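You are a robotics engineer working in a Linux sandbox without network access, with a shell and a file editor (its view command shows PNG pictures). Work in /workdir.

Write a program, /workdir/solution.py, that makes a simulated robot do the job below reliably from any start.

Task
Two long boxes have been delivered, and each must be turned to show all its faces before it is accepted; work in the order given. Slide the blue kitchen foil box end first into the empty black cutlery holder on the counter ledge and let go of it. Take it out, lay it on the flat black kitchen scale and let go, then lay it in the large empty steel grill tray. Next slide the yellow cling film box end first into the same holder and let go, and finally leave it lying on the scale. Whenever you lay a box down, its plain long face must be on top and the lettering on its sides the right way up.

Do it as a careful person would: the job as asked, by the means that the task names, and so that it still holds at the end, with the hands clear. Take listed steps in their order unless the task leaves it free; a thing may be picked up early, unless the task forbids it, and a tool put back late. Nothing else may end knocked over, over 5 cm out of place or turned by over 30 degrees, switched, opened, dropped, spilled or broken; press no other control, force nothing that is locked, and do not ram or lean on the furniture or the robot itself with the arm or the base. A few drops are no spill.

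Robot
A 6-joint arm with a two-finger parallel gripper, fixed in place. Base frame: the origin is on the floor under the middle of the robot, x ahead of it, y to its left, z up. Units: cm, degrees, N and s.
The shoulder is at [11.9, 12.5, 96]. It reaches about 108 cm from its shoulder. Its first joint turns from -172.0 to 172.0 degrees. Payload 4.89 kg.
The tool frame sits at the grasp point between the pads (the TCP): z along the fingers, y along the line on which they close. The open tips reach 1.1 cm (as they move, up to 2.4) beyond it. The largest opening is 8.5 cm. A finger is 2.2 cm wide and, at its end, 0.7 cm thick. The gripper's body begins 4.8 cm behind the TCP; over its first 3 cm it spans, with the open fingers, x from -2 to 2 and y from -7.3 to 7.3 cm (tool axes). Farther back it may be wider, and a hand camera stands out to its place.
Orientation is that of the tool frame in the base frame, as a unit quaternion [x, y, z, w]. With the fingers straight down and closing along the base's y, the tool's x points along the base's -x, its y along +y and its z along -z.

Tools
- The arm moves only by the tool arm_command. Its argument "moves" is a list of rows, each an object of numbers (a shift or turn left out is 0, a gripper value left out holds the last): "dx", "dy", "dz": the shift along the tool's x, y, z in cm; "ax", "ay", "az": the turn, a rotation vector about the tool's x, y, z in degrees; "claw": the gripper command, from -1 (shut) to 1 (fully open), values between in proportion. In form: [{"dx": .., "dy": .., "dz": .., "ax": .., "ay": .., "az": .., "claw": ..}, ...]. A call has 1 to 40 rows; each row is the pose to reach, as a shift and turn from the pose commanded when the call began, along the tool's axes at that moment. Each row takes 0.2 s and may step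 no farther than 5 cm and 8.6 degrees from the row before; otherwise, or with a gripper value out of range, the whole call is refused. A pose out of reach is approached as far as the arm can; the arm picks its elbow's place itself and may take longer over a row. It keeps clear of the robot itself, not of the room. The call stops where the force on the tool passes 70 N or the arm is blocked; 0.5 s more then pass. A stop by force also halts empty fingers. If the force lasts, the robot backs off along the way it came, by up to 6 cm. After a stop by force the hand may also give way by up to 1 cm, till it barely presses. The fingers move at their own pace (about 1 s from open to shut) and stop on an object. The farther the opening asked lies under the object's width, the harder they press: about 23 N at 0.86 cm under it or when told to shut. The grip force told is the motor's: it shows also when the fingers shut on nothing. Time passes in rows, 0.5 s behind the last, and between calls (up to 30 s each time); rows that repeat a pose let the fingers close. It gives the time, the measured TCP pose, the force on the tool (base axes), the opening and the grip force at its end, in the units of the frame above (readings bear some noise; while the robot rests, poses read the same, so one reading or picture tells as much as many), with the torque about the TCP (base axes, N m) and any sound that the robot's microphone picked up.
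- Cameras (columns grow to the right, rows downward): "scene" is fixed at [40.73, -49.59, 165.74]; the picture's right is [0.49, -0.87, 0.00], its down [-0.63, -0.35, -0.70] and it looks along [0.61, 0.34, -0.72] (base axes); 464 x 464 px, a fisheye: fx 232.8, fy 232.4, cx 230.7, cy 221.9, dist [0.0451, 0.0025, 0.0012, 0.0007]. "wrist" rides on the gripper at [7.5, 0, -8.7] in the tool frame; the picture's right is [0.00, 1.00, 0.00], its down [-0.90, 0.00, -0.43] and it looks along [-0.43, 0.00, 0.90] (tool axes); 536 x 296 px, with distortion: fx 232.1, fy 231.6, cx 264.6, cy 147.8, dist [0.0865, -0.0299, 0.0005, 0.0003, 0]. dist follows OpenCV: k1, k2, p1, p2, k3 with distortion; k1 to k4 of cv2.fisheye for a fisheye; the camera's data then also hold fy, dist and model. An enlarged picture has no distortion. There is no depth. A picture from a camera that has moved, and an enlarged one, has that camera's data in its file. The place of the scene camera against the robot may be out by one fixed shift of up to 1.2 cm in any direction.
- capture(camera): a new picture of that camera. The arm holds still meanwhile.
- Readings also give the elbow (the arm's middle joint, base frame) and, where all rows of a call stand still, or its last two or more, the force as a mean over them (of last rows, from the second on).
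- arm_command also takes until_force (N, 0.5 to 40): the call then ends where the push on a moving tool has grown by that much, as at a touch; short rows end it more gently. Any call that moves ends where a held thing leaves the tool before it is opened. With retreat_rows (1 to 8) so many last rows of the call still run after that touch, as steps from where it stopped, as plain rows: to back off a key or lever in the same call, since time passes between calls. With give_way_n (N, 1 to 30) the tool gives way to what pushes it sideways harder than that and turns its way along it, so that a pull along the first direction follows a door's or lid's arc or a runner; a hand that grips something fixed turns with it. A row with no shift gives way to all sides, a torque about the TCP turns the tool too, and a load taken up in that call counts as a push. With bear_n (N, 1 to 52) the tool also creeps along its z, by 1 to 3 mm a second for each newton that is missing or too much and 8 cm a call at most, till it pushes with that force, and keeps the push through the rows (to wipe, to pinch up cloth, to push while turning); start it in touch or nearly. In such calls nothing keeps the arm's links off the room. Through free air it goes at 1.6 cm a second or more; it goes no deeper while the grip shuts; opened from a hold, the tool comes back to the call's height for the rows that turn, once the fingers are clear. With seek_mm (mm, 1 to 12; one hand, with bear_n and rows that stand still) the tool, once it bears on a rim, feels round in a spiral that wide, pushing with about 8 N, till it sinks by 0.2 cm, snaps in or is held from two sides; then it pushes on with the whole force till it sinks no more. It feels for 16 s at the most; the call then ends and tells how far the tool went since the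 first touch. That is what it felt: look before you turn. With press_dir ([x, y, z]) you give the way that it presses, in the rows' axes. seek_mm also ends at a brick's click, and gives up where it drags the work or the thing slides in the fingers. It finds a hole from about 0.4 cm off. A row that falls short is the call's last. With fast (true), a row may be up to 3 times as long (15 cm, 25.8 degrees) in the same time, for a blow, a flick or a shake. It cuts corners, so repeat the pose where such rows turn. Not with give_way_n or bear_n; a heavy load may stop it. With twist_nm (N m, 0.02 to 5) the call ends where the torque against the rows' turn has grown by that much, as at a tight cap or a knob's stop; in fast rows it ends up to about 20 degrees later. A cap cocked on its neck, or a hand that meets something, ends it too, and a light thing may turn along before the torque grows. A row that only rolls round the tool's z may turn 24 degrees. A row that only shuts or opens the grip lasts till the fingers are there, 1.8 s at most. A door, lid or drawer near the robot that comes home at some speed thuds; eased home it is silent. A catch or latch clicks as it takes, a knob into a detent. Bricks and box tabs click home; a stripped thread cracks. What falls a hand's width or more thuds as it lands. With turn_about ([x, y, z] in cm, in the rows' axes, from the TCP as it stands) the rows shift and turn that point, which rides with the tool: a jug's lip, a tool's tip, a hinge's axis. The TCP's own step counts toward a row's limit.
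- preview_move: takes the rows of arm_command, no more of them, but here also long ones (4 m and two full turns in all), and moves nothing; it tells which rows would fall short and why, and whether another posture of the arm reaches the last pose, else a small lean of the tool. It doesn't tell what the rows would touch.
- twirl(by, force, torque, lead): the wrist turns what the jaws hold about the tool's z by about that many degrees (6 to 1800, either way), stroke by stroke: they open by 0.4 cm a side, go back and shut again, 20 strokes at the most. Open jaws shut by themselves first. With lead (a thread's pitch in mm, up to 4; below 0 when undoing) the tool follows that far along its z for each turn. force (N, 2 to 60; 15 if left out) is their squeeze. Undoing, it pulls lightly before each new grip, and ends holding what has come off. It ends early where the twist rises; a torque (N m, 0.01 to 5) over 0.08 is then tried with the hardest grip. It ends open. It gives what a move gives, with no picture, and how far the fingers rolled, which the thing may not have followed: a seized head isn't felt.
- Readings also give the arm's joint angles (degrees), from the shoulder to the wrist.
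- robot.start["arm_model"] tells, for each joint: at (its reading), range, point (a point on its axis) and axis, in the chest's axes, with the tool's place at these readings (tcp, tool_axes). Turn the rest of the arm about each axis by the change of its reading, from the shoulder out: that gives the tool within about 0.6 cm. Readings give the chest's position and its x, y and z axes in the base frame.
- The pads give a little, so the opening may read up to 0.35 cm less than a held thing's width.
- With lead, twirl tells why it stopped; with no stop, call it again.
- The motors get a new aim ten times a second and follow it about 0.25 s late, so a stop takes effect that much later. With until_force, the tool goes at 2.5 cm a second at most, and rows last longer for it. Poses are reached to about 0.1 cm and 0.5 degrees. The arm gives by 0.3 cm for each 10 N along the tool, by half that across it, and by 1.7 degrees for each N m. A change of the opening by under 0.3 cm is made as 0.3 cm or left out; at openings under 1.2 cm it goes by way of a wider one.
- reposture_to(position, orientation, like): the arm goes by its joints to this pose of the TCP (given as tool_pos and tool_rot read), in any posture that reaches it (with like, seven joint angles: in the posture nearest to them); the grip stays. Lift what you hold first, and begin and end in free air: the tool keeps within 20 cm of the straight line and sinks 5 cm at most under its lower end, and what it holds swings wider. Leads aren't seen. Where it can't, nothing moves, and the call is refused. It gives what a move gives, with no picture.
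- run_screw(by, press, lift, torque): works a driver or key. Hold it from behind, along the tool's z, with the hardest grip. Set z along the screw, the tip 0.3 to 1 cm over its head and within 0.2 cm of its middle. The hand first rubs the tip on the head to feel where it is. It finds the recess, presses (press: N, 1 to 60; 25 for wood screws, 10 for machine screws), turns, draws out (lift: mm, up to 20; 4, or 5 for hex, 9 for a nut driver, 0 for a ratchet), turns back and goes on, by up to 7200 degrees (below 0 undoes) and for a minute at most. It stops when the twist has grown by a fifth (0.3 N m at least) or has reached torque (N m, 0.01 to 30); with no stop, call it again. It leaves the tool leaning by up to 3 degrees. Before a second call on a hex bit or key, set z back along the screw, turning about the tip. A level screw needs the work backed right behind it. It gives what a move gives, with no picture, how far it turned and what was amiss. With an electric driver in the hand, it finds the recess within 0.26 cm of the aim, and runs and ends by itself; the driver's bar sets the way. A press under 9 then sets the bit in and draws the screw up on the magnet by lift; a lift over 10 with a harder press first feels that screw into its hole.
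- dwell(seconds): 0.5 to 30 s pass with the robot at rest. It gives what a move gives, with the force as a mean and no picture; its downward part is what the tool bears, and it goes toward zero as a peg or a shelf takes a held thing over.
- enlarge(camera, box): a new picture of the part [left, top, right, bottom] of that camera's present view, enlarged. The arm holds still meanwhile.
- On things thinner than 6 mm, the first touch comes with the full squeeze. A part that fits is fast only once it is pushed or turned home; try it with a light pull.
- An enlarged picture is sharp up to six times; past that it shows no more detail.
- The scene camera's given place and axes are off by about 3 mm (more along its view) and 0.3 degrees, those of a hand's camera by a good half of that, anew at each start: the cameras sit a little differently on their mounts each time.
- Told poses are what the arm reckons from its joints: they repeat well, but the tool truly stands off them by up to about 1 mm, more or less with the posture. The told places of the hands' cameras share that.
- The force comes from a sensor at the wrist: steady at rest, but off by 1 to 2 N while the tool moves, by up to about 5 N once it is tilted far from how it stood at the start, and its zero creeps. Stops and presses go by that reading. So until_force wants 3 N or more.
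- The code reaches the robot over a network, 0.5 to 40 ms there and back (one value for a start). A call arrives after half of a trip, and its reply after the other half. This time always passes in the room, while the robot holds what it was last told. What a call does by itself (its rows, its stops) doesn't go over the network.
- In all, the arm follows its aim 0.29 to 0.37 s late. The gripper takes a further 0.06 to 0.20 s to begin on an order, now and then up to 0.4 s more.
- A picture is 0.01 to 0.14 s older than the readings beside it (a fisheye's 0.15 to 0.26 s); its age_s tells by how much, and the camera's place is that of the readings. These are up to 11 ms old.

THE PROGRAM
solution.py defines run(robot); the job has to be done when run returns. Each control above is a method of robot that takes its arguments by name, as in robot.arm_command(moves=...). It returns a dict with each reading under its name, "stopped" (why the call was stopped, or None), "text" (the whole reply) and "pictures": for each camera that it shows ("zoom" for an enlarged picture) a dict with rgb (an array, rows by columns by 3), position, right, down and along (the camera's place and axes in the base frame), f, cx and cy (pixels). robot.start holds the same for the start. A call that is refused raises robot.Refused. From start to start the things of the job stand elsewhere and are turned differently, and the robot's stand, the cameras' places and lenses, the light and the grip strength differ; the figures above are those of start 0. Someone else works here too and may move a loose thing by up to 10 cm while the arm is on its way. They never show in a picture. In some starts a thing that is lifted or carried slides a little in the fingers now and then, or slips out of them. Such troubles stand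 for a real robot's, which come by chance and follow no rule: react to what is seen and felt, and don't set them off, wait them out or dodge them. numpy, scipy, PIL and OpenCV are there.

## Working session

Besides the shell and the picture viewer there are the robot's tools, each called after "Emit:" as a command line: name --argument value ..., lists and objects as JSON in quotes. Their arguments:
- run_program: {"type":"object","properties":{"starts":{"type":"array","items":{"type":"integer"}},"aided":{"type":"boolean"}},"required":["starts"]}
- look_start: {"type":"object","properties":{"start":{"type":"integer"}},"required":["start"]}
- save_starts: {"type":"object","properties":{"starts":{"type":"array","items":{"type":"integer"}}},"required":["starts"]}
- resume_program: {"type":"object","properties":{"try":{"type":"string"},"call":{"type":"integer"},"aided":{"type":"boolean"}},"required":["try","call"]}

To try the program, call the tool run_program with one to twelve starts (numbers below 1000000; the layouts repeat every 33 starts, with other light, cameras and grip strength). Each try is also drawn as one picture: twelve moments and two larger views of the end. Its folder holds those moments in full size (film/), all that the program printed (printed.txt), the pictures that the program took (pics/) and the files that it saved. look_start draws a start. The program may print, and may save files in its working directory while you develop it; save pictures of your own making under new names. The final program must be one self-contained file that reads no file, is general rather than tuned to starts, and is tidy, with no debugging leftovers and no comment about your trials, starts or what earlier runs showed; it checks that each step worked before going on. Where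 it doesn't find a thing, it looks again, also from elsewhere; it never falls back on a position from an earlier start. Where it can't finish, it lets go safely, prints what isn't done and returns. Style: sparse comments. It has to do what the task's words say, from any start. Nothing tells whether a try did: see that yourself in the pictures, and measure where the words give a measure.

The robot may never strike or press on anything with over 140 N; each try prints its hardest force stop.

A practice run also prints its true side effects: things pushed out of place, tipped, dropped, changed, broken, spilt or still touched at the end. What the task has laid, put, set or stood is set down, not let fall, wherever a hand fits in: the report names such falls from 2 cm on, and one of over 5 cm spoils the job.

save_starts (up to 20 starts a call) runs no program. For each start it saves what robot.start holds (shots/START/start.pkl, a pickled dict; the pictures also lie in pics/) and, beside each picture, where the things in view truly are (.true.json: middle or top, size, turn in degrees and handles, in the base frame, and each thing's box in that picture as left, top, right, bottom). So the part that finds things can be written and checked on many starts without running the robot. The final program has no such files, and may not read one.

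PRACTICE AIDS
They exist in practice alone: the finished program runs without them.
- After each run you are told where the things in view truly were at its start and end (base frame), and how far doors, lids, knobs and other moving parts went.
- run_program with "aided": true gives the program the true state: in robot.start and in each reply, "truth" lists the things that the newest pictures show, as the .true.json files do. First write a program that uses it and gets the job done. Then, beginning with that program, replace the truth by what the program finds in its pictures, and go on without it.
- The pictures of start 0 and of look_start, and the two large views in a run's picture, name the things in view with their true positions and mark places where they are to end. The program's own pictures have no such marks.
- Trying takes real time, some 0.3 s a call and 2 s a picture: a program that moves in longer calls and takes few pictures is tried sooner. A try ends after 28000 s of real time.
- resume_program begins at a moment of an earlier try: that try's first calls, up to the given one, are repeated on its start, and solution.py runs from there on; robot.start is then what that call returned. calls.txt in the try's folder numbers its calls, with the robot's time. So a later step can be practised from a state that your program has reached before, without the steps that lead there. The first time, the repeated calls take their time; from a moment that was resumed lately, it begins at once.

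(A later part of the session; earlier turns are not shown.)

```bash
cd /workdir; cat dev/p1_geom.py; cat dev/p2_vision.py
```

```text
"""Stands two long boxes in the cutlery holder and lays them on the scale and in the grill tray.

Units are cm, N and radians; poses are 4 x 4 matrices in the robot's base frame.
A box's frame has x along it and z out of its plain face.
"""
import collections
import copy
import itertools

import cv2
import numpy as np
from scipy.optimize import minimize
from scipy.spatial.transform import Rotation

X, Y, Z = np.eye(3)
DEG = np.pi / 180
SIGNS = np.array(list(itertools.product((-1, 1), repeat=3)), float)

COUNTER_Z, LEDGE_Z = 90.0, 115.0
BOX = np.array([17.0, 3.0, 3.0])
HOLDER = np.array([6.75, 5.0, 7.5])
SCALE = np.array([8.5, 11.0, 0.9])
TRAY = np.array([18.0, 12.0, 1.25])

# Extents from the counter's front corner at the pizza warmer: x into the counter, y to the left.
FURNITURE = {
    "counter": ((0, 65), (-120, 0), (0, 90)),
    "ledge": ((35, 65), (-120, 1), (111, 115)),
    "back panel": ((60, 65), (-120, 0), (90, 111)),
    "warmer": ((4.5, 65), (1.5, 110), (0, 115)),
    "warmer handle": ((0, 5), (0, 14), (80, 97)),
    "plates": ((40.5, 65), (-78.5, -29.5), (115, 121.5)),
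    "napkins": ((55.5, 64), (-12.7, 0), (115, 126.5)),
    "straws": ((48, 63), (-3, 14), (115, 139)),
    "till": ((35, 65), (14, 110), (115, 145)),
    "wall": ((-150, 150), (-140, -119.5), (0, 250)),
    "order display": ((-60, 0), (-120, -111), (85, 125)),
    "fridge": ((68, 130), (-120, -55), (0, 210)),
}
MAST = (((-11, -6), (-20, -15), (75, 148)), ((-14, 4), (-27, -10), (147, 161)))


# ---------------------------------------------------------------- geometry

def unit(v):
    return v / (np.linalg.norm(v, axis=-1, keepdims=True) + 1e-12)


def pose(position=(0, 0, 0), rotvec=(0, 0, 0)):
    T = np.eye(4)
    T[:3, :3] = Rotation.from_rotvec(np.array(rotvec, float)).as_matrix()
    T[:3, 3] = position
    return T


def frame(position, x, z):
    z = unit(np.array(z, float))
    x = unit(x - z * (x @ z))
    T = np.eye(4)
    T[:3, :3] = np.c_[x, np.cross(z, x), z]
    T[:3, 3] = position
    return T


def inv(T):
    return np.linalg.inv(T)


def apply(T, points):
    return np.asarray(points) @ T[:3, :3].T + T[:3, 3]


def shifted(T, by):
    return pose(by) @ T


def yaw_of(T):
    return np.arctan2(T[1, 0], T[0, 0])


def rotvec_of(T):
    return Rotation.from_matrix(T[:3, :3]).as_rotvec()


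def gap(A, B):
    """Distance and angle between two poses."""
    return np.linalg.norm(A[:3, 3] - B[:3, 3]), np.linalg.norm(rotvec_of(inv(A) @ B))


def straight(A, B, step=1.0, turn=2 * DEG):
    distance, angle = gap(A, B)
    n = int(max(distance / step, angle / turn)) + 1
    D = inv(A) @ B
    return [A @ pose(D[:3, 3] * t, rotvec_of(D) * t) for t in np.arange(1, n + 1) / n]


def block(T, extents):
    """A solid, given as the pose of its middle and its half sizes."""
    extents = np.array(extents, float)
    return T @ pose(extents.mean(1)), (extents[:, 1] - extents[:, 0]) / 2


def distance_to(solid, points):
    T, half = solid
    d = abs((points - T[:3, 3].astype(points.dtype)) @ T[:3, :3].astype(points.dtype)) - half.astype(points.dtype)
    x, y, z = d[..., 0], d[..., 1], d[..., 2]
    outside = np.maximum(x, 0) ** 2 + np.maximum(y, 0) ** 2 + np.maximum(z, 0) ** 2
    return np.sqrt(outside) + np.minimum(np.maximum(np.maximum(x, y), z), 0)


def distance_along(solid, eye, rays):
    """How far each ray from the eye runs before it meets the solid; inf if it misses."""
    T, half = solid
    origin = (eye - T[:3, 3]) @ T[:3, :3]
    rays = rays @ T[:3, :3] + 1e-9
    a, b = (-half - origin) / rays, (half - origin) / rays
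    enter, leave = np.minimum(a, b).max(-1), np.maximum(a, b).min(-1)
    return np.where((enter < leave) & (enter > 0), enter, np.inf)


def hides(solid, eye, points):
    return distance_along(solid, eye, unit(points - eye)) < np.linalg.norm(points - eye, axis=-1) - 1


def chain(a, b, n, radius=0.0):
    return np.c_[np.linspace(a, b, n), np.full(n, radius)]


# ---------------------------------------------------------------- the arm's model

SHOULDER = np.array([6.0, 0.0, 96.0])
UPPER_ARM, FOREARM, SIDE_STEP, WRIST_STEP, HAND_LENGTH = 42.5, 39.2, 13.4, 10.0, 24.2
JOINT_MIN = np.array([-165, -90, 12, -60, 15, -171]) * DEG
JOINT_MAX = np.array([165, 105, 152, 265, 165, 171]) * DEG
EYE = np.array([7.5, 0.0, -8.7])
EYE_AXES = np.array([[0, 1, 0], [-0.902, 0, -0.4316], [-0.4316, 0, 0.902]])
OPEN = 8.5


def arm_axes(q1):
    c, s = np.cos(q1), np.sin(q1)
    return np.stack([c, s, 0 * c], -1), np.stack([-s, c, 0 * c], -1)


def dot(a, b):
    return (a * b).sum(-1)


def joints_for(T):
    """Joint angles for tool poses, elbow up; NaN where out of reach."""
    T = np.asarray(T)
    x, z = T[..., :3, 0], T[..., :3, 2]
    wrist = T[..., :3, 3] - HAND_LENGTH * z - SHOULDER
    radius = np.hypot(wrist[..., 0], wrist[..., 1])
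    q1 = np.arctan2(wrist[..., 1], wrist[..., 0]) - np.arcsin(np.minimum(SIDE_STEP / radius, 1))
    out, side = arm_axes(q1)
    link = unit(np.cross(z, side))
    r, h = dot(wrist - WRIST_STEP * link, out), (wrist - WRIST_STEP * link)[..., 2]
    c = (r * r + h * h - UPPER_ARM ** 2 - FOREARM ** 2) / (2 * UPPER_ARM * FOREARM)
    q3 = np.where((abs(c) < 1) & (radius > SIDE_STEP + 3), np.arccos(np.clip(c, -1, 1)), np.nan)
    q2 = np.arctan2(r, h) - np.arctan2(FOREARM * np.sin(q3), UPPER_ARM + FOREARM * np.cos(q3))
    q4 = (q2 + q3 + np.arctan2(link[..., 2], dot(link, out)) + 76 * DEG) % (2 * np.pi) - 76 * DEG
    q5 = np.arccos(np.clip(dot(z, side), -1, 1))
    q6 = np.arctan2(dot(np.cross(x, link), z), -dot(link, x))
    return np.stack([q1, q2, q3, q4, q5, q6], -1)


def in_range(q):
    return ((q >= JOINT_MIN) & (q <= JOINT_MAX)).all(-1)


def arm_at(q):
    """Tool poses for joint angles (n, 6), and the centres of the spheres that cover the links."""
    out, side = arm_axes(q[:, 0])
    q2, q3, q4, q5, q6 = (q[:, i, None] for i in range(1, 6))
    elbow = SHOULDER + UPPER_ARM * (np.sin(q2) * out + np.cos(q2) * Z)
    end = elbow + FOREARM * (np.sin(q2 + q3) * out + np.cos(q2 + q3) * Z)
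    link = np.cos(q4 - q2 - q3) * out + np.sin(q4 - q2 - q3) * Z
    knuckle = end + SIDE_STEP * side
    z = np.cos(q5) * side + np.sin(q5) * np.cross(side, link)
    x = -np.cos(q6) * link - np.sin(q6) * np.cross(z, link)
    T = np.tile(np.eye(4), (len(q), 1, 1))
    T[:, :3] = np.stack([x, np.cross(z, x), z, knuckle + WRIST_STEP * link + HAND_LENGTH * z], -1)
    spans = ((SHOULDER - 14 * Z + 0 * side, SHOULDER + 0 * side, 3),
             (SHOULDER + 13.8 * side, elbow + 13.8 * side, 7), (elbow, end, 8),
             (end - 2 * side, knuckle, 4), (knuckle - 2.5 * link, knuckle + 5 * link, 2))
    return T, np.concatenate([np.linspace(a, b, n, axis=1) for a, b, n in spans], 1)


LINK_RADII = np.array([8.0] * 3 + [7.5] + [6.0] * 5 + [7.5, 6.5] + [4.8] * 13)
FAR_LINKS = 18


def hand_spheres(width):
    y = width / 2
    parts = [chain((0, 0, -26.5), (0, 0, -16), 4, 4.8), chain((0, 0, -13), (0, 0, -9.5), 2, 4.4),
             chain((0, 0, -7), (0, 0, -7), 1, 2.3), chain((4.5, 0, -12), (8.2, 0, -10.2), 2, 3.0)]
    for s in (-1, 1):
        parts += [chain((x, s * (y + 0.45), -2.4), (x, s * (y + 0.45), 1.4), 3, 0.55) for x in (-0.7, 0.7)]
        parts += [chain((0, s * (y + 1.0), -3.6), (0, s * 5.3, -6.3), 2, 2.0),
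                  chain((0, s * 2.8, -7), (0, s * 4.2, -9.3), 2, 2.2)]
    return np.vstack(parts)


def hand_solids(tool, width):
    """The fingers as the wrist camera sees them, slightly oversize."""
    y = width / 2
    parts = (((-1.3, 1.3), (y - 0.25, y + 0.95), (-3.2, 1.35 + (OPEN - width) * 0.3)),
             ((-1.6, 1.6), (y + 0.1, y + 2.6), (-6, -2.7)), ((-2.0, 2.0), (3.0, 7.3), (-9, -4.6)))
    return [block(tool, (ex, sorted(s * np.array(ey)), ez)) for ex, ey, ez in parts for s in (-1, 1)]


BOX_SPHERES = np.vstack([chain((-14, 0, 0), (14, 0, 0), 11, 3.0)]
                        + [chain((-17, y, z), (17, y, z), 9) for y in (-3, 3) for z in (-3, 3)])


# ---------------------------------------------------------------- pictures

class Picture:
    """A wrist camera picture, with a coarse depth map of what is known to block the view."""

    CELL = 4

    def __init__(self, data, in_front, links):
        self.eye = np.array(data["position"], float)
        self.axes = np.array([data["right"], data["down"], data["along"]], float)
        self.focal = np.array([data["f"], data.get("fy", data["f"])])
        self.centre = np.array([data["cx"], data["cy"]])
        self.dist = np.array(data.get("dist", np.zeros(5)), float)
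        rgb = cv2.GaussianBlur(np.asarray(data["rgb"], np.float32), (0, 0), 0.6)
        self.grey = np.log(rgb.mean(2) + 12)
        self.warmth = np.log(rgb[..., 0] + 12) - np.log(rgb[..., 2] + 12)
        self.glare = np.clip((rgb[..., 1] - max(0.9 * rgb[..., 1].max(), 195)) / 10, 0, 1)
        self.rgb = rgb
        rows, columns = np.array(self.grey.shape) // self.CELL
        pixels = (np.mgrid[:rows, :columns][::-1].transpose(1, 2, 0) + 0.5) * self.CELL - 0.5
        xy = cv2.undistortPoints(((pixels - self.centre) / self.focal).reshape(-1, 1, 2), np.eye(3), self.dist)
        self.rays = unit(np.c_[xy[:, 0], np.ones(len(xy))] @ self.axes).reshape(rows, columns, 3)
        self.depth = np.full((rows, columns), 1e3, np.float32)
        for centre, radius in zip(links - self.eye, LINK_RADII + 0.5):
            along = self.rays @ centre
            covered = (along > 0) & (centre @ centre - along ** 2 < radius ** 2)
            self.depth[covered] = np.minimum(self.depth, along)[covered]
        self.depth = self.behind(in_front).depth

    def behind(self, solids):
        """The same picture with these solids blocking the view as well."""
        other = copy.copy(self)
        depth = np.min([self.depth + 1e3] + [distance_along(s, self.eye, self.rays) for s in solids], 0)
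        other.depth = np.minimum(self.depth, cv2.erode(depth.astype(np.float32), np.ones((3, 3))))
        return other

    def project(self, points):
        """Pixels of the points, and whether each is in view."""
        p = ((points - self.eye) @ self.axes.T).astype(np.float32)
        x, y, z = p[..., 0], p[..., 1], np.maximum(p[..., 2], 1e-3)
        reach = np.sqrt(x * x + y * y + z * z)
        x, y = np.clip(x / z, -1.3, 1.3), np.clip(y / z, -0.8, 0.8)
        k1, k2, p1, p2, k3 = map(float, self.dist)
        r2 = x * x + y * y
        gain = 1 + r2 * (k1 + r2 * (k2 + r2 * k3)) + 2 * (p2 * x + p1 * y)
        u = (x * gain + p2 * r2) * float(self.focal[0]) + float(self.centre[0])
        v = (y * gain + p1 * r2) * float(self.focal[1]) + float(self.centre[1])
        rows, columns = self.depth.shape
        i, j = np.clip(v / self.CELL, 0, rows - 1).astype(int), np.clip(u / self.CELL, 0, columns - 1).astype(int)
        inside = (u > 1) & (v > 1) & (u < self.grey.shape[1] - 2) & (v < self.grey.shape[0] - 2)
        return np.stack([u, v], -1), inside & (reach < self.depth[i, j] + 2.5)


def sample(image, uv):
    flat = uv.reshape(-1, uv.shape[-2], 2)
    values = cv2.remap(image, flat, None, cv2.INTER_LINEAR, borderMode=cv2.BORDER_REPLICATE)
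    return values.reshape(uv.shape[:-1] + image.shape[2:])


def plan_view(picture, image, centre, radius, cell, z):
    """The image redrawn on a level plane, indexed [x, y], and the part of it that is seen."""
    n = int(radius / cell)
    ticks = np.arange(-n, n + 1) * cell
    uv, seen = picture.project(np.stack(np.broadcast_arrays(centre[0] + ticks[:, None], centre[1] + ticks, z), -1))
    return sample(image, uv), seen.astype(np.float32)


def soft(strength, half_way):
    strength = np.maximum(strength, 0)
    return strength / (strength + half_way)


# ---------------------------------------------------------------- level edges: the room, scale, tray and holder

Fit = collections.namedtuple("Fit", "pose score seen")


def outline(hx, hy, z, sign=0, corner=1.0, weight=1.0):
    """Level edges as (axis they face, x, y, z, half length, sign of the step in brightness, weight)."""
    return ([(0, s * hx, 0, z, hy - corner, s * sign, weight) for s in (-1, 1)]
            + [(1, 0, s * hy, z, hx - corner, s * sign, weight) for s in (-1, 1)])


def edge_search(pictures, edges, centre, reach, yaws, cell, contrast, bonus=None):
    """The place within reach of centre, and the yaw, at which the edges fit the pictures best."""
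    extent = max(np.hypot(abs(x) + half * axis, abs(y) + half * (1 - axis)) for axis, x, y, _, half, _, _ in edges)
    radius = extent + reach * 1.42 + 4 * cell
    n, m = int(radius / cell), int(reach / cell)
    planes = {z: [plan_view(p, cv2.GaussianBlur(p.grey, (0, 0), 0.1 + 1.2 * cell), centre, radius, cell, z)
                  for p in pictures] for z in {edge[3] for edge in edges}}
    ticks = np.arange(-m, m + 1) * cell
    grid = np.stack(np.broadcast_arrays(ticks[:, None], ticks, 0), -1)
    piece, k = 2 * int(1.5 / cell + 1) + 1, max(1, round(0.2 / cell))
    best = Fit(None, -np.inf, 0)
    for yaw in yaws:
        turn = cv2.getRotationMatrix2D((n, n), -yaw / DEG, 1)
        turned = {z: [[cv2.warpAffine(a, turn, a.shape, borderMode=cv2.BORDER_REPLICATE) for a in view]
                      for view in views] for z, views in planes.items()}
        responses, total, in_view = {}, 0, 0
        for axis, x, y, z, half, sign, weight in edges:
            if (axis, z, sign) not in responses:
                summed = count = 0
                for grey, seen in turned[z]:
                    smooth = cv2.blur(grey, (piece, 1) if axis == 0 else (1, piece))
                    before, after = np.roll(smooth, k, axis), np.roll(smooth, -k, axis)
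                    step = sign * (after - before) if sign else cv2.magnitude(after - before, 2 * smooth - before - after)
                    summed, count = summed + seen * soft(step, contrast), count + seen
                responses[axis, z, sign] = summed, count
            length = 2 * int(half / cell) + 1
            i, j = n + round(x / cell), n + round(y / cell)
            summed, count = (cv2.blur(a, (length, 1) if axis == 0 else (1, length))[i - m:i + m + 1, j - m:j + m + 1]
                             for a in responses[axis, z, sign])
            total, in_view = total + weight * (summed + 0.04) / (count + 0.2), in_view + weight * np.minimum(count, 1)
        weights = sum(edge[6] for edge in edges)
        places = apply(pose((*centre[:2], 0), yaw * Z), grid)
        score = total / weights + (bonus(places, yaw) if bonus else 0)
        at = np.unravel_index(np.argmax(score), score.shape)
        if score[at] > best.score:
            best = Fit(pose(places[at], yaw * Z), score[at], in_view[at] / weights)
    return best
```

```bash
cd /workdir; cat dev/p3_finders.py; cat dev/p4_motion.py
```

```text
ROOM_EDGES = [(0, 0, -30, 90, 30, 1, 2.0), (0, 0, -90, 90, 30, 1, 1.0), (1, 15, 0, 90, 15, -1, 1.5),
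              (0, 35, -30, 115, 30, 0, 1.0), (0, 35, -90, 115, 30, 0, 0.5), (0, 35, -30, 111, 30, 0, 0.5),
              (1, 50, 1, 115, 15, 0, 0.5), (1, 30, 1.8, 115, 22, 0, 0.5), (1, 30, 4.2, 115, 22, 0, 0.5),
              (0, 7.5, 25, 115, 20, 0, 0.5), (1, 15, -120, 90, 15, 0, 0.5)]


def find_room(pictures):
    rough = edge_search(pictures, ROOM_EDGES, (25, 15), 50, np.arange(-70, 71, 2) * DEG, 1.25, 0.15)
    return edge_search(pictures, ROOM_EDGES, rough.pose[:2, 3], 3,
                       yaw_of(rough.pose) + np.arange(-1.5, 1.6, 0.25) * DEG, 0.4, 0.08)


def furniture(room):
    return [block(room, extents) for extents in FURNITURE.values()]


Kind = collections.namedtuple("Kind", "half base edges contrast cell area")
KINDS = {
    "holder": Kind(HOLDER, LEDGE_Z, outline(6.3, 4.6, 129.9, corner=0.6), 0.08, 0.4, ((37, 62), (-34, 0))),
    "scale": Kind(SCALE, COUNTER_Z, outline(8.5, 11, 91.8, sign=1, corner=1.5), 0.2, 0.75, ((5, 45), (-85, -30))),
    "tray": Kind(TRAY, COUNTER_Z, outline(17.6, 11.6, 92.4), 0.08, 0.6, ((5, 48), (-112, -65))),
}


def find_thing(name, pictures, room, near=None, reach=13.0):
    """The holder, scale or tray, anywhere in its area or within reach of where it last was."""
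    kind = KINDS[name]
    area = np.array(kind.area, float)
    yaws = np.arange(0, 180, 4) * DEG
    if near is None:
        centre, reach = apply(room, (*area.mean(1), 0)), np.hypot(*np.ptp(area, axis=1)) / 2
    else:
        centre, yaws = near[:3, 3], yaw_of(near) + np.arange(-1, 1.01, 1 / np.ceil(reach * 0.9)) * min(reach * 3.5, 60) * DEG

    def bonus(places, yaw):
        if near is None:
            local = apply(inv(room), places)[..., :2]
            score = -1.0 * ((local < area[:, 0]) | (local > area[:, 1])).any(-1)
        else:
            score = -1.0 * (np.linalg.norm((places - centre)[..., :2], axis=-1) > reach)
        return score + (black_sides(pictures, places, yaw) if name == "holder" else 0)

    fit = edge_search(pictures, kind.edges, centre, reach, yaws, kind.cell, kind.contrast, bonus)
    fine = edge_search(pictures, kind.edges, fit.pose[:2, 3], 2 * kind.cell,
                       yaw_of(fit.pose) + np.arange(-3, 3.1, 0.5) * DEG, 0.1, kind.contrast)
    T = shifted(fine.pose, (kind.base + kind.half[2]) * Z)
    if name == "scale":
        ends = apply(T, [[(x, s * y, 0.9) for x in (-2.5, -1, 1, 2.5) for y in (7.3, 8.3, 9.3)] for s in (1, -1)])
        lit = np.zeros(2)
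        for picture in pictures:
            uv, seen = picture.project(ends)
            lit += np.median(sample(picture.grey, uv), 1) * seen.all()
        flip = lit[1] > lit[0] if near is None else T[:3, 1] @ near[:3, 1] < 0
        T = T @ pose(rotvec=np.pi * flip * Z)
    return Fit(T, fine.score, fine.seen)


def black_sides(pictures, places, yaw):
    """Rewards holder places whose body looks dark and whose foot meets the ledge in an edge."""
    turn = pose(rotvec=yaw * Z)
    body = apply(turn, [(x, y, z) for x in (-4.5, 4.5) for y in (-3, 3) for z in (117, 123, 129)])
    total = count = 0
    for picture in pictures:
        uv, seen = picture.project(places[..., None, :] + body)
        dark = np.clip((np.percentile(picture.grey, 60) - sample(picture.grey, uv)) / 0.6, -1, 1)
        total, count = total + (dark * seen).sum(-1), count + seen.sum(-1)
    return 0.2 * total / (count + 3)


# ---------------------------------------------------------------- the boxes

def box_edge_samples():
    points, along, faces = [], [], []
    for axis, count in enumerate((14, 4, 4)):
        a, b = np.eye(3)[[(axis + 1) % 3, (axis + 2) % 3]]
        for s, t, f in itertools.product((-1, 1), (-1, 1), (np.arange(count) + 0.5) / count * 2 - 1):
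            points.append((s * a + t * b + f * np.eye(3)[axis]) * BOX)
            along.append(np.eye(3)[axis])
            faces.append((s * a, t * b))
    return np.array(points), np.array(along), np.array(faces)


EDGE_POINTS, EDGE_ALONG, EDGE_FACES = box_edge_samples()
HUES = {"blue": (-1, 0.08, 0.3), "yellow": (1, 0.45, 0.9)}


def neutral_warmth(pictures, room):
    """The camera's colour cast, read off the steel counter."""
    points = apply(room, [(x, y, COUNTER_Z) for x in range(3, 33, 2) for y in range(-115, -40, 2)])
    values = []
    for picture in pictures:
        uv, seen = picture.project(points)
        values.append(sample(picture.warmth, uv)[seen])
    return float(np.median(np.concatenate(values)))


def colour_planes(picture, colour, cast):
    """Per pixel: the strength of the box's hue, how like the box it is, brightness and glare."""
    sign, low, high = HUES[colour]
    hue = sign * (picture.warmth - cast)
    return np.dstack([hue, np.clip((hue - low) / (high - low), 0, 1), picture.grey, picture.glare])


def box_scores(views, poses, band):
    """How well the outline of a box at each pose matches, comparing both sides of its edges band cm out."""
    R, at = poses[:, :3, :3], poses[:, None, :3, 3]
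    total = count = possible = 0
    for picture, planes in views:
        sight = (picture.eye - at) @ R - EDGE_POINTS
        facing = dot(sight[:, :, None], EDGE_FACES) > 0
        contour, crease = facing[..., 0] != facing[..., 1], facing.all(-1)
        out = unit(np.cross(EDGE_ALONG, sight))
        out *= band * np.sign(dot(out, EDGE_FACES.sum(1)))[..., None]
        uv_in, seen_in = picture.project((EDGE_POINTS - out) @ R.transpose(0, 2, 1) + at)
        uv_out, seen_out = picture.project((EDGE_POINTS + out) @ R.transpose(0, 2, 1) + at)
        hue, like, grey, glare = np.moveaxis(sample(planes, uv_in), -1, 0)
        hue_out, like_out, grey_out, glare_out = np.moveaxis(sample(planes, uv_out), -1, 0)
        step = soft(abs(grey - grey_out), 0.1)
        rim = np.maximum(np.maximum(like, 0.7 * glare) * soft(hue - hue_out, 0.1), 0.45 * glare * step * (1 - like_out))
        fold = np.minimum(np.maximum(like, glare), np.maximum(like_out, glare_out)) * np.maximum(like, like_out)
        value = np.where(contour, rim + 0.15 * like, fold * (0.6 + 0.5 * step))
        weight = contour + 0.5 * crease
        seen = weight * (seen_in & seen_out) * (1 - 0.7 * glare * glare_out * (1 - like))
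        total, count, possible = total + (value * seen).sum(1), count + seen.sum(1), possible + weight.sum(1)
    return (total + 0.3 * 0.15 * possible) / (count + 0.15 * possible), count / possible * len(views)


def fit_box(views, start, spread, rounds=9, tries=300):
    """Refines a box pose; spread gives the doubt along and about the box's own axes."""
    rng = np.random.default_rng(1)
    spread = np.array(spread, float)
    mean, sigma = np.zeros(6), spread
    nearest = min(np.linalg.norm(p.eye - start[:3, 3]) for p, _ in views)
    for band in np.geomspace(np.clip(spread[:3].max(), 0.6, 2.0), nearest / 170, rounds):
        moves = mean + sigma * rng.normal(size=(tries, 6))
        moves[0] = mean
        poses = np.tile(np.eye(4), (tries, 1, 1))
        poses[:, :3, :3], poses[:, :3, 3] = Rotation.from_rotvec(moves[:, 3:]).as_matrix(), moves[:, :3]
        scores, seen = box_scores(views, start @ poses, band)
        scores = scores - 0.002 * ((moves / (spread + 1e-9)) ** 2).sum(1)
        best = np.argsort(-scores)[:tries // 12]
        mean, sigma = moves[best].mean(0), 0.9 * moves[best].std(0) + 0.3 * sigma
    T = start @ pose(mean[:3], mean[3:])
    scores, seen = box_scores(views, T[None], max(0.25, band))
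    return Fit(T, scores[0], seen[0])


def lying_candidates(views, centre, reach, z, count=3):
    """Poses of a box lying at height z that cover the most of its colour."""
    radius = reach + 22
    maps = [plan_view(picture, np.ascontiguousarray(planes[..., 1]), centre, radius, 1.0, z) for picture, planes in views]
    colour = sum(like * seen for like, seen in maps) / (sum(seen for _, seen in maps) + 0.2)
    n, found = int(radius), []
    for yaw in np.arange(0, 180, 5):
        turned = cv2.warpAffine(colour, cv2.getRotationMatrix2D((n, n), -float(yaw), 1), colour.shape)
        score = cv2.blur(turned, (7, 35)) - 0.9 * cv2.blur(turned, (19, 43))
        i, j = np.unravel_index(np.argmax(score), score.shape)
        found.append((score[i, j], pose((*centre[:2], z), yaw * DEG * Z) @ pose((i - n, j - n, 0))))
    picked = []
    for score, T in sorted(found, key=lambda f: -f[0]):
        if score > 0.03 and all(abs(T[:3, 0] @ P[:3, 0]) < 0.97 or gap(T, P)[0] > 6 for P in picked):
            picked.append(T)
    return picked[:count]


LYING = (2.5, 2.5, 0, 0, 0, 5 * DEG)


# ---------------------------------------------------------------- keeping clear

JOINT_SWEEP = np.array([70.0, 70.0, 55.0, 35.0, 30.0, 18.0])


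class Space:
    """The clearance of the arm, and of a box that it holds, from a set of solids and from itself."""

    def __init__(self, solids, width=OPEN, grasp=None):
        self.solids, self.grasp = list(solids), grasp
        self.spheres = hand_spheres(width)
        if grasp is not None:
            self.spheres = np.vstack([self.spheres, np.c_[apply(inv(grasp), BOX_SPHERES[:, :3]), BOX_SPHERES[:, 3]]])

    def gaps(self, q):
        tools, links = arm_at(q)
        carried = self.spheres[:, :3] @ tools[:, :3, :3].transpose(0, 2, 1) + tools[:, None, :3, 3]
        points = np.concatenate([links[:, 3:], carried], 1)
        room = np.min([distance_to(solid, points) for solid in self.solids], 0)
        far = links[:, :FAR_LINKS]
        squares = dot(carried, carried)[..., None] + dot(far, far)[:, None] - 2 * carried @ far.transpose(0, 2, 1)
        own = (np.sqrt(abs(squares)) - LINK_RADII[:FAR_LINKS]).min(-1)
        room[:, -own.shape[1]:] = np.minimum(room[:, -own.shape[1]:], own)
        return room - np.r_[LINK_RADII[3:], self.spheres[:, 3]], tools

    def clearance(self, tools):
        """The least gap at each tool pose; -inf where the arm cannot take it."""
        q = joints_for(tools)
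        reached = in_range(q)
        least = np.full(reached.shape, -np.inf)
        if reached.any():
            least[reached] = self.gaps(q[reached])[0].min(1)
        return least


def resample(path, step=None, count=None):
    along = np.r_[0, np.cumsum(np.linalg.norm(np.diff(path, axis=0) * JOINT_SWEEP, axis=1) + 1e-6)]
    at = np.linspace(0, along[-1], count or int(along[-1] / step) + 2)
    return np.stack([np.interp(at, along, joint) for joint in path.T], 1)


def find_path(space, start, goal, room=None, rounds=4):
    """A smooth way through joint space between two tool poses, as tool poses; None if there is none."""
    ends = joints_for([start, goal])
    if not np.isfinite(ends).all():
        return None
    needed = min(1.5, space.gaps(ends)[0].min() - 0.25)
    inward = X if room is None else room[:3, 0]
    rng = np.random.default_rng(0)

    def penalty(q):
        gaps, tools = space.gaps(q)
        cost = (np.maximum(5 - gaps, 0) ** 2).sum(1) * 0.3 + (np.maximum(2 - gaps, 0) ** 2).sum(1) * 6
        if space.grasp is not None:
            middle = (tools @ inv(space.grasp))[:, :3, 3]
            cost = cost + np.maximum(12 - (middle - room[:3, 3]) @ inward, 0) ** 2 * 0.3
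        return cost

    def guess():
        ways = [shifted(T, Z * up - inward * back) for T, (back, ups) in
                zip((start, goal), [(rng.uniform(0, 20), (0, rng.uniform(0, 35))) for _ in "ab"]) for up in ups]
        vias = joints_for(ways)[[0, 1, 3, 2]]
        vias = vias[in_range(vias) & (abs(vias[:, 5] - ends[[0, 0, 1, 1], 5]) < 1)]
        return resample(np.vstack([ends[0], vias, ends[1]]), count=count)

    def objective(inner):
        path = np.vstack([ends[0], inner.reshape(-1, 6) / JOINT_SWEEP, ends[1]])
        steps = np.diff(path, axis=0) * JOINT_SWEEP
        nudged = path[1:-1, None] + np.vstack([np.zeros(6), np.diag(1e-3 / JOINT_SWEEP)])
        costs = penalty(nudged.reshape(-1, 6)).reshape(-1, 7)
        slope = (costs[:, 1:] - costs[:, :1]) / 1e-3 + 4 * (steps[:-1] - steps[1:])
        return costs[:, 0].sum() + 2 * (steps ** 2).sum(), slope.ravel()

    direct = resample(ends, step=1.5)
    if space.gaps(direct)[0].min() > (4 if len(direct) > 12 else needed) and space.grasp is None:
        return arm_at(direct)[0]
    count = int(np.clip(len(direct) / 3 + 8, 10, 32))
    bounds = list(zip(np.minimum(JOINT_MIN, ends.min(0)) * JOINT_SWEEP,
                      np.maximum(JOINT_MAX, ends.max(0)) * JOINT_SWEEP)) * (count - 2)
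    for _ in range(rounds):
        guesses = [resample(ends, count=count)] + [guess() for _ in range(25)]
        first = min(guesses, key=lambda p: penalty(p).sum() + 2 * ((np.diff(p, axis=0) * JOINT_SWEEP) ** 2).sum())
        best = minimize(objective, (first[1:-1] * JOINT_SWEEP).ravel(), jac=True, method="L-BFGS-B",
                        bounds=bounds, options={"maxiter": 60, "ftol": 1e-4}).x
        path = resample(np.vstack([ends[0], best.reshape(-1, 6) / JOINT_SWEEP, ends[1]]), step=1.0)
        if space.gaps(path)[0].min() > needed:
            return arm_at(path)[0]
    return None


# ---------------------------------------------------------------- driving the arm

class Setback(Exception):
    """A step did not work out; look again and repeat it."""


class Arm:
    def __init__(self, robot):
        self.robot, self.reading = robot, robot.start
        self.aim = self.tool
        self.claw = 1.0

    @property
    def tool(self):
        return pose(self.reading["tool_pos"], Rotation.from_quat(self.reading["tool_rot"]).as_rotvec())

    @property
    def width(self):
        return self.reading["gripper_width"]

    def send(self, poses, **options):
        rows = []
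        for T in poses:
            D = inv(self.aim) @ T
            values = (*D[:3, 3], *rotvec_of(D) / DEG, self.claw)
            rows.append(dict(zip(("dx", "dy", "dz", "ax", "ay", "az", "claw"), map(float, values))))
        try:
            self.reading = self.robot.arm_command(moves=rows, **options)
        except self.robot.Refused as refusal:
            raise Setback(f"the arm refused a move ({refusal})")
        distance, angle = gap(self.tool, poses[-1])
        arrived = not self.reading["stopped"] and distance < 1.2 and angle < 3 * DEG
        self.aim = poses[-1] if arrived else self.tool
        return arrived

    def follow(self, way, pace=1.0, **options):
        """Goes along closely spaced poses, easing in and out; tells whether it got to the last."""
        way = [self.aim, *way]
        moves = [gap(a, b) for a, b in zip(way, way[1:])]
        rows = np.r_[0, np.cumsum([max(d / 4.0, a / (7 * DEG)) / pace + 1e-6 for d, a in moves])]
        n = int(rows[-1]) + 3
        speed = np.minimum(np.minimum(np.arange(1, n + 1), np.arange(n, 0, -1)), 3)
        poses = []
        for at in np.cumsum(speed) / speed.sum() * rows[-1]:
            i = int(np.clip(np.searchsorted(rows, at), 1, len(way) - 1))
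            D, t = inv(way[i - 1]) @ way[i], (at - rows[i - 1]) / (rows[i] - rows[i - 1])
            poses.append(way[i - 1] @ pose(D[:3, 3] * t, rotvec_of(D) * t))
        poses.append(poses[-1])
        for part in np.array_split(np.array(poses), (len(poses) + 39) // 40):
            if not self.send(part, **options):
                return False
        self.aim = self.tool
        return True

    def line(self, goal, pace=0.5, **options):
        return self.follow(straight(self.aim, goal), pace, **options)

    def open_to(self, width):
        self.claw = float(np.clip(2 * width / OPEN - 1, -1, 1))
        self.send([self.aim] * 5)
        for _ in range(3):
            before = self.width
            self.send([self.aim] * 2)
            if abs(self.width - before) < 0.05:
                break

    def picture(self):
        tool = self.tool
        data = self.robot.capture(camera="wrist")["pictures"]["wrist"]
        return Picture(data, hand_solids(tool, self.width), arm_at(joints_for([tool]))[1][0])


def looking(eye, target, up):
    """The tool pose that puts the wrist camera at eye, facing target, with up at the picture's top."""
    along = unit(target - eye)
    down = unit(along * (up @ along) - up)
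    axes = np.c_[np.cross(down, along), down, along] @ EYE_AXES
    return frame(eye - axes @ EYE, axes[:, 0], axes[:, 2])


def viewpoints(points, space, screens, now, inward, distances, shun=()):
    """Reachable tool poses that show the points past the hand and the screens, best first."""
    middle = points.mean(0)
    holding = space.grasp is not None
    sideways = (-30, 30) if holding else (0,)
    aims = [pose(EYE) @ pose(rotvec=EYE_AXES[0] * a * DEG) @ pose(rotvec=EYE_AXES[1] * b * DEG) @ pose(-EYE)
            for a in (-2, -12) for b in sideways]
    tools = []
    for distance, rise, turn in itertools.product(distances, (25, 38, 50, 62, 74, 85), range(-75, 76, 15)):
        ahead = Rotation.from_rotvec(turn * DEG * Z).apply(inward)
        T = looking(middle + distance * (np.sin(rise * DEG) * Z - np.cos(rise * DEG) * ahead), middle, -ahead)
        tools += [T @ aim for aim in aims]
    tools = np.array(tools)
    tools = tools[space.clearance(tools) > 3.5]
    eyes = tools[:, :3, :3] @ EYE + tools[:, :3, 3]
    local = (points - tools[:, None, :3, 3]) @ tools[:, :3, :3]
    x, y, z = np.moveaxis((local - EYE) @ EYE_AXES.T, -1, 0)
    seen = (abs(x) < 1.02 * z) & (abs(y) < 0.57 * z)
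    for solid in hand_solids(pose(), 5.8 if holding else OPEN) + ([(inv(space.grasp), BOX + 0.3)] if holding else []):
        seen &= ~hides(solid, EYE, local)
    for solid in screens:
        seen &= ~hides(solid, eyes[:, None], points)
    offsets = eyes - middle
    travel = np.linalg.norm((joints_for(tools) - joints_for(now)) * JOINT_SWEEP, axis=1)
    cost = -12 * seen.mean(1) + np.linalg.norm(offsets, axis=1) / 25 + travel / 60 - 1.5 * unit(offsets)[:, 2]
    for eye in shun:
        cost += 4 * np.maximum(1 - np.arccos(np.clip(unit(offsets) @ unit(eye - middle), -1, 1)) / (30 * DEG), 0)
    return tools[np.argsort(cost)]


# ---------------------------------------------------------------- grasps

def grasp_at(offset, pitch, side):
    """The tool in the box's frame, coming at the plain face and leaning toward the box's +x end by pitch."""
    depth = min(2.5, 4.8 * np.cos(pitch) - 2 * abs(np.sin(pitch)) - 0.7)
    return pose((offset, 0, BOX[2] - depth), pitch * Y) @ frame((0, 0, 0), side * X, -Z)


def all_grasps():
    grasps, costs = [], []
    for offset, pitch, side in itertools.product(np.arange(-6, 6.1, 1.5), np.arange(-45, 46, 5), (-1, 1)):
        G = grasp_at(offset, pitch * DEG, side)
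        camera = apply(G, EYE + (0.7, 0, -1.5))
        if camera[2] - 3.0 > BOX[2] + 0.5:
            grasps.append(G)
            costs.append(0.12 * offset ** 2 + (pitch / 30) ** 2)
    return np.array(grasps), np.array(costs)


GRASPS, GRASP_COSTS = all_grasps()
```

```bash
cd /workdir; cat dev/lib.py dev/common.py dev/t7.py dev/collect.py; ls runs dev; nproc; free -g
```

```text
import time,pickle,sys,glob,os
for _f in ('p1_geom','p2_vision','p3_finders','p4_motion'):
    if os.path.exists(f'/workdir/dev/{_f}.py'): exec(compile(open(f'/workdir/dev/{_f}.py').read(),_f,'exec'))
from common import load,S,Image
def TP(t): return pose(t.get('centre',t.get('top')),t['yaw']*DEG*Z)
def mkpic(e): return Picture(e['pic'],hand_solids(e['tool'],e['width']),arm_at(joints_for([e['tool']]))[1][0])
def rect(p,T,hx,hy,z,cell=.06):
    g=np.stack(np.broadcast_arrays(np.arange(-hx,hx,cell)[None,:],np.arange(hy,-hy,-cell)[:,None],0),-1);g=apply(T,g);g[...,2]=z
    return np.clip((sample(p.rgb,p.project(g)[0])/255)**.7*255,0,255).astype(np.uint8)
import json,pickle,os,numpy as np,cv2
from PIL import Image,ImageDraw
S=[s for s in range(33) if os.path.exists(f'/workdir/shots/{s}/start.pkl')]
def load(s):
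    d=pickle.load(open(f'/workdir/shots/{s}/start.pkl','rb'))
    T={}
    for c in('scene','wrist'):
        for t in json.load(open(f'/workdir/shots/{s}/pics/000_{c}.true.json'))['things']:
            T[t['name']]=t
    return d,T
def project(cam,P):
    P=np.asarray(P,float)
    R=np.array([cam['right'],cam['down'],cam['along']],float)
    q=(P-np.asarray(cam['position']))@R.T
    fx=cam['f'];fy=cam.get('fy',fx);k=cam.get('dist',[0]*5)
    if cam.get('model')=='fisheye':
        r=np.hypot(q[...,0],q[...,1])+1e-9;t=np.arctan2(r,q[...,2])
        td=t*(1+k[0]*t**2+k[1]*t**4+k[2]*t**6+k[3]*t**8)
        u=q[...,0]/r*td;v=q[...,1]/r*td
    else:
        z=np.maximum(q[...,2],1e-3);x=q[...,0]/z;y=q[...,1]/z;r2=np.minimum(x*x+y*y,2.2)
        g=1+k[0]*r2+k[1]*r2**2+k[4]*r2**3
        u=x*g+2*k[2]*x*y+k[3]*(r2+2*x*x);v=y*g+k[2]*(r2+2*y*y)+2*k[3]*x*y
    return np.stack([fx*u+cam['cx'],fy*v+cam['cy']],-1)
def rot(a):
    a=np.radians(a);return np.array([[np.cos(a),-np.sin(a)],[np.sin(a),np.cos(a)]])
def ray(cam,uv):
    uv=np.asarray(uv,float).reshape(-1,1,2);K=np.array([[cam['f'],0,cam['cx']],[0,cam.get('fy',cam['f']),cam['cy']],[0,0,1.]])
    k=np.array(cam.get('dist',[0]*5),float)
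    p=(cv2.fisheye.undistortPoints(uv,K,k) if cam.get('model')=='fisheye' else cv2.undistortPoints(uv,K,k)).reshape(-1,2)
    d=np.c_[p,np.ones(len(p))]@np.array([cam['right'],cam['down'],cam['along']]);return d/np.linalg.norm(d,axis=1)[:,None]
def tri(obs):
    A=0;b=0
    for cam,uv in obs:
        d=ray(cam,uv)[0];M=np.eye(3)-np.outer(d,d);A=A+M;b=b+M@cam['position']
    return np.linalg.solve(A,b)
def onz(cam,uv,z):
    d=ray(cam,uv)[0];return cam['position']+d*(z-cam['position'][2])/d[2]
from lib import *
def err(T,t,off=(0,0,0)):
    G=TP(t)@pose(off);d=apply(inv(G),T[:3,3]);return f"{d[0]:5.2f} {d[1]:5.2f} {(yaw_of(T)/DEG-t['yaw']+90)%180-90:5.1f}"
for s in (0,10,19,27):
    L=pickle.load(open(f'../runs/010_start{s}/log.pkl','rb'))['log'];T=load(s)[1];pics=[mkpic(e) for e in L]
    t=time.time();f=find_room(pics[:3]);F=f.pose;cast=neutral_warmth(pics[:3],F);print(s,'room',round(f.score,2),round(f.seen,2),inv(F)[:2,3].round(1),round(cast,2),round(time.time()-t,1))
    fur=furniture(F);pics=[p.behind(fur[1:]) for p in pics]
    for n,tn in(('holder','cutlery holder'),('scale','kitchen scale pan'),('tray','grill tray')):
        own=[p for p,e in zip(pics,L) if e['tag']==n];out=[]
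        for ps in [pics[:3],own]+([[o] for o in own] if len(own)>1 else []):
            t=time.time();f=find_thing(n,ps,F);out.append(f"{err(f.pose,T[tn],(0,-1.8*(n=='scale'),0))} s{f.score:.2f} v{f.seen:.2f}")
        print('  ',n,' | '.join(out),round(time.time()-t,1), round((yaw_of(f.pose)/DEG-T[tn]['yaw'])%360) if n=='scale' else '')
    for n,tn in(('blue','kitchen foil box'),('yellow','cling film box')):
        own=[p for p,e in zip(pics,L) if e['tag']==n];out=[]
        for ps in [pics[:3],own,pics[5:7]]:
            t=time.time();V=[(p,colour_planes(p,n,cast)) for p in ps]
            fs=[fit_box(V,c,LYING) for c in lying_candidates(V,apply(F,(25,-50,0)),60,93)]
            if not fs: out.append('none');continue
            f=max(fs,key=lambda f:f.score);out.append(f"{err(f.pose,T[tn])} s{f.score:.2f} v{f.seen:.2f}")
        print('  ',n,' | '.join(out),round(time.time()-t,1))

import pickle,time
def run(robot):
    A=Arm(robot);T={};log=[]
    def upd(r):
        for t in r.get('truth',[]): T[t['name']]=t
    upd(robot.start)
    P=lambda n:pose(T[n].get('centre',T[n].get('top')),T[n]['yaw']*DEG*Z)
    def snap(tag):
        r=robot.capture(camera='wrist');upd(r);tool=A.tool
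        log.append(dict(tag=tag,pic=r['pictures']['wrist'],tool=tool,width=A.width,truth=dict(T)))
        return Picture(r['pictures']['wrist'],hand_solids(tool,A.width),arm_at(joints_for([tool]))[1][0])
    free=Space([(pose((0,0,45)),np.array([1.,1,1]))])
    p0=A.aim[:3,3]
    if p0[2]<140: A.line(pose((*(p0[:2]*min(1,42/np.hypot(*p0[:2]))),143))@pose(rotvec=rotvec_of(A.aim)),1.0)
    az=np.array([-35,10,55])*DEG
    if np.arctan2(p0[1],p0[0])>10*DEG: az=az[::-1]
    pics=[]
    for a in az:
        G=pose(rotvec=a*Z)@frame((42,0,145),-X,-Z)
        A.follow(find_path(free,A.aim,G));pics.append(snap('first'))
    _,F,_=edge_search(pics,ROOM_EDGES,(25,15),45,np.arange(-60,61,2)*DEG,1.25,contrast=.15)
    _,F,_=edge_search(pics,ROOM_EDGES,F[:2,3],3,yaw_of(F)+np.arange(-1.5,1.6,.25)*DEG,.4)
    fur=[block(F,e) for e in FURNITURE.values()]
    things={'holder':(P('cutlery holder'),HOLDER),'yellow':(P('cling film box'),BOX),'blue':(P('kitchen foil box'),BOX),'scale':(P('kitchen scale pan')@pose((0,-1.8,-.9)),SCALE),'tray':(P('grill tray'),TRAY)}
    sp=Space(fur+list(things.values()))
    for n,(B,h) in things.items():
        pts=apply(B,np.array([(x,y,1) for x in(-1,0,1) for y in (-1,0,1)])*h)
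        if n=='holder': pts=np.vstack([pts,apply(B,SIGNS*h*(1,1,.5))])
        shun=[]
        for k in range(2 if n in('holder','tray') else 1):
            t=time.time()
            for V in viewpoints(pts,sp,fur,A.aim,F[:3,0],(28,36,44,52),shun)[:5]:
                w=find_path(sp,A.aim,V,F)
                if w is not None: break
                print('no path')
            if not A.follow(w): print('stopped',A.reading['text'])
            shun.append(snap(n).eye)
    pickle.dump(dict(log=log,F=F),open('log.pkl','wb'))
dev:
a.png
aided1.py
aided2.py
collect.py
common.py
kin0.py
lib.py
list.py
p1_geom.py
p2_vision.py
p3_finders.py
p4_motion.py
room.png
room.py
rooms.pkl
sheet.py
sheet_scene_0.png
sheet_scene_12.png
sheet_scene_24.png
sheet_wrist_0.png
sheet_wrist_12.png
sheet_wrist_24.png
t1.py
t2.py
t3.py
t4.py
t5.py
t6.py
t7.py

runs:
002_start1
004_start1
005_start1
006_start1
007_start22
008_start21
008_start22
008_start8
009_start18
009_start32
010_start0
010_start10
010_start19
010_start27
2
               total        used        free      shared  buff/cache   available
Mem:               3           0           3           0           0           3
Swap:              0           0           0
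```

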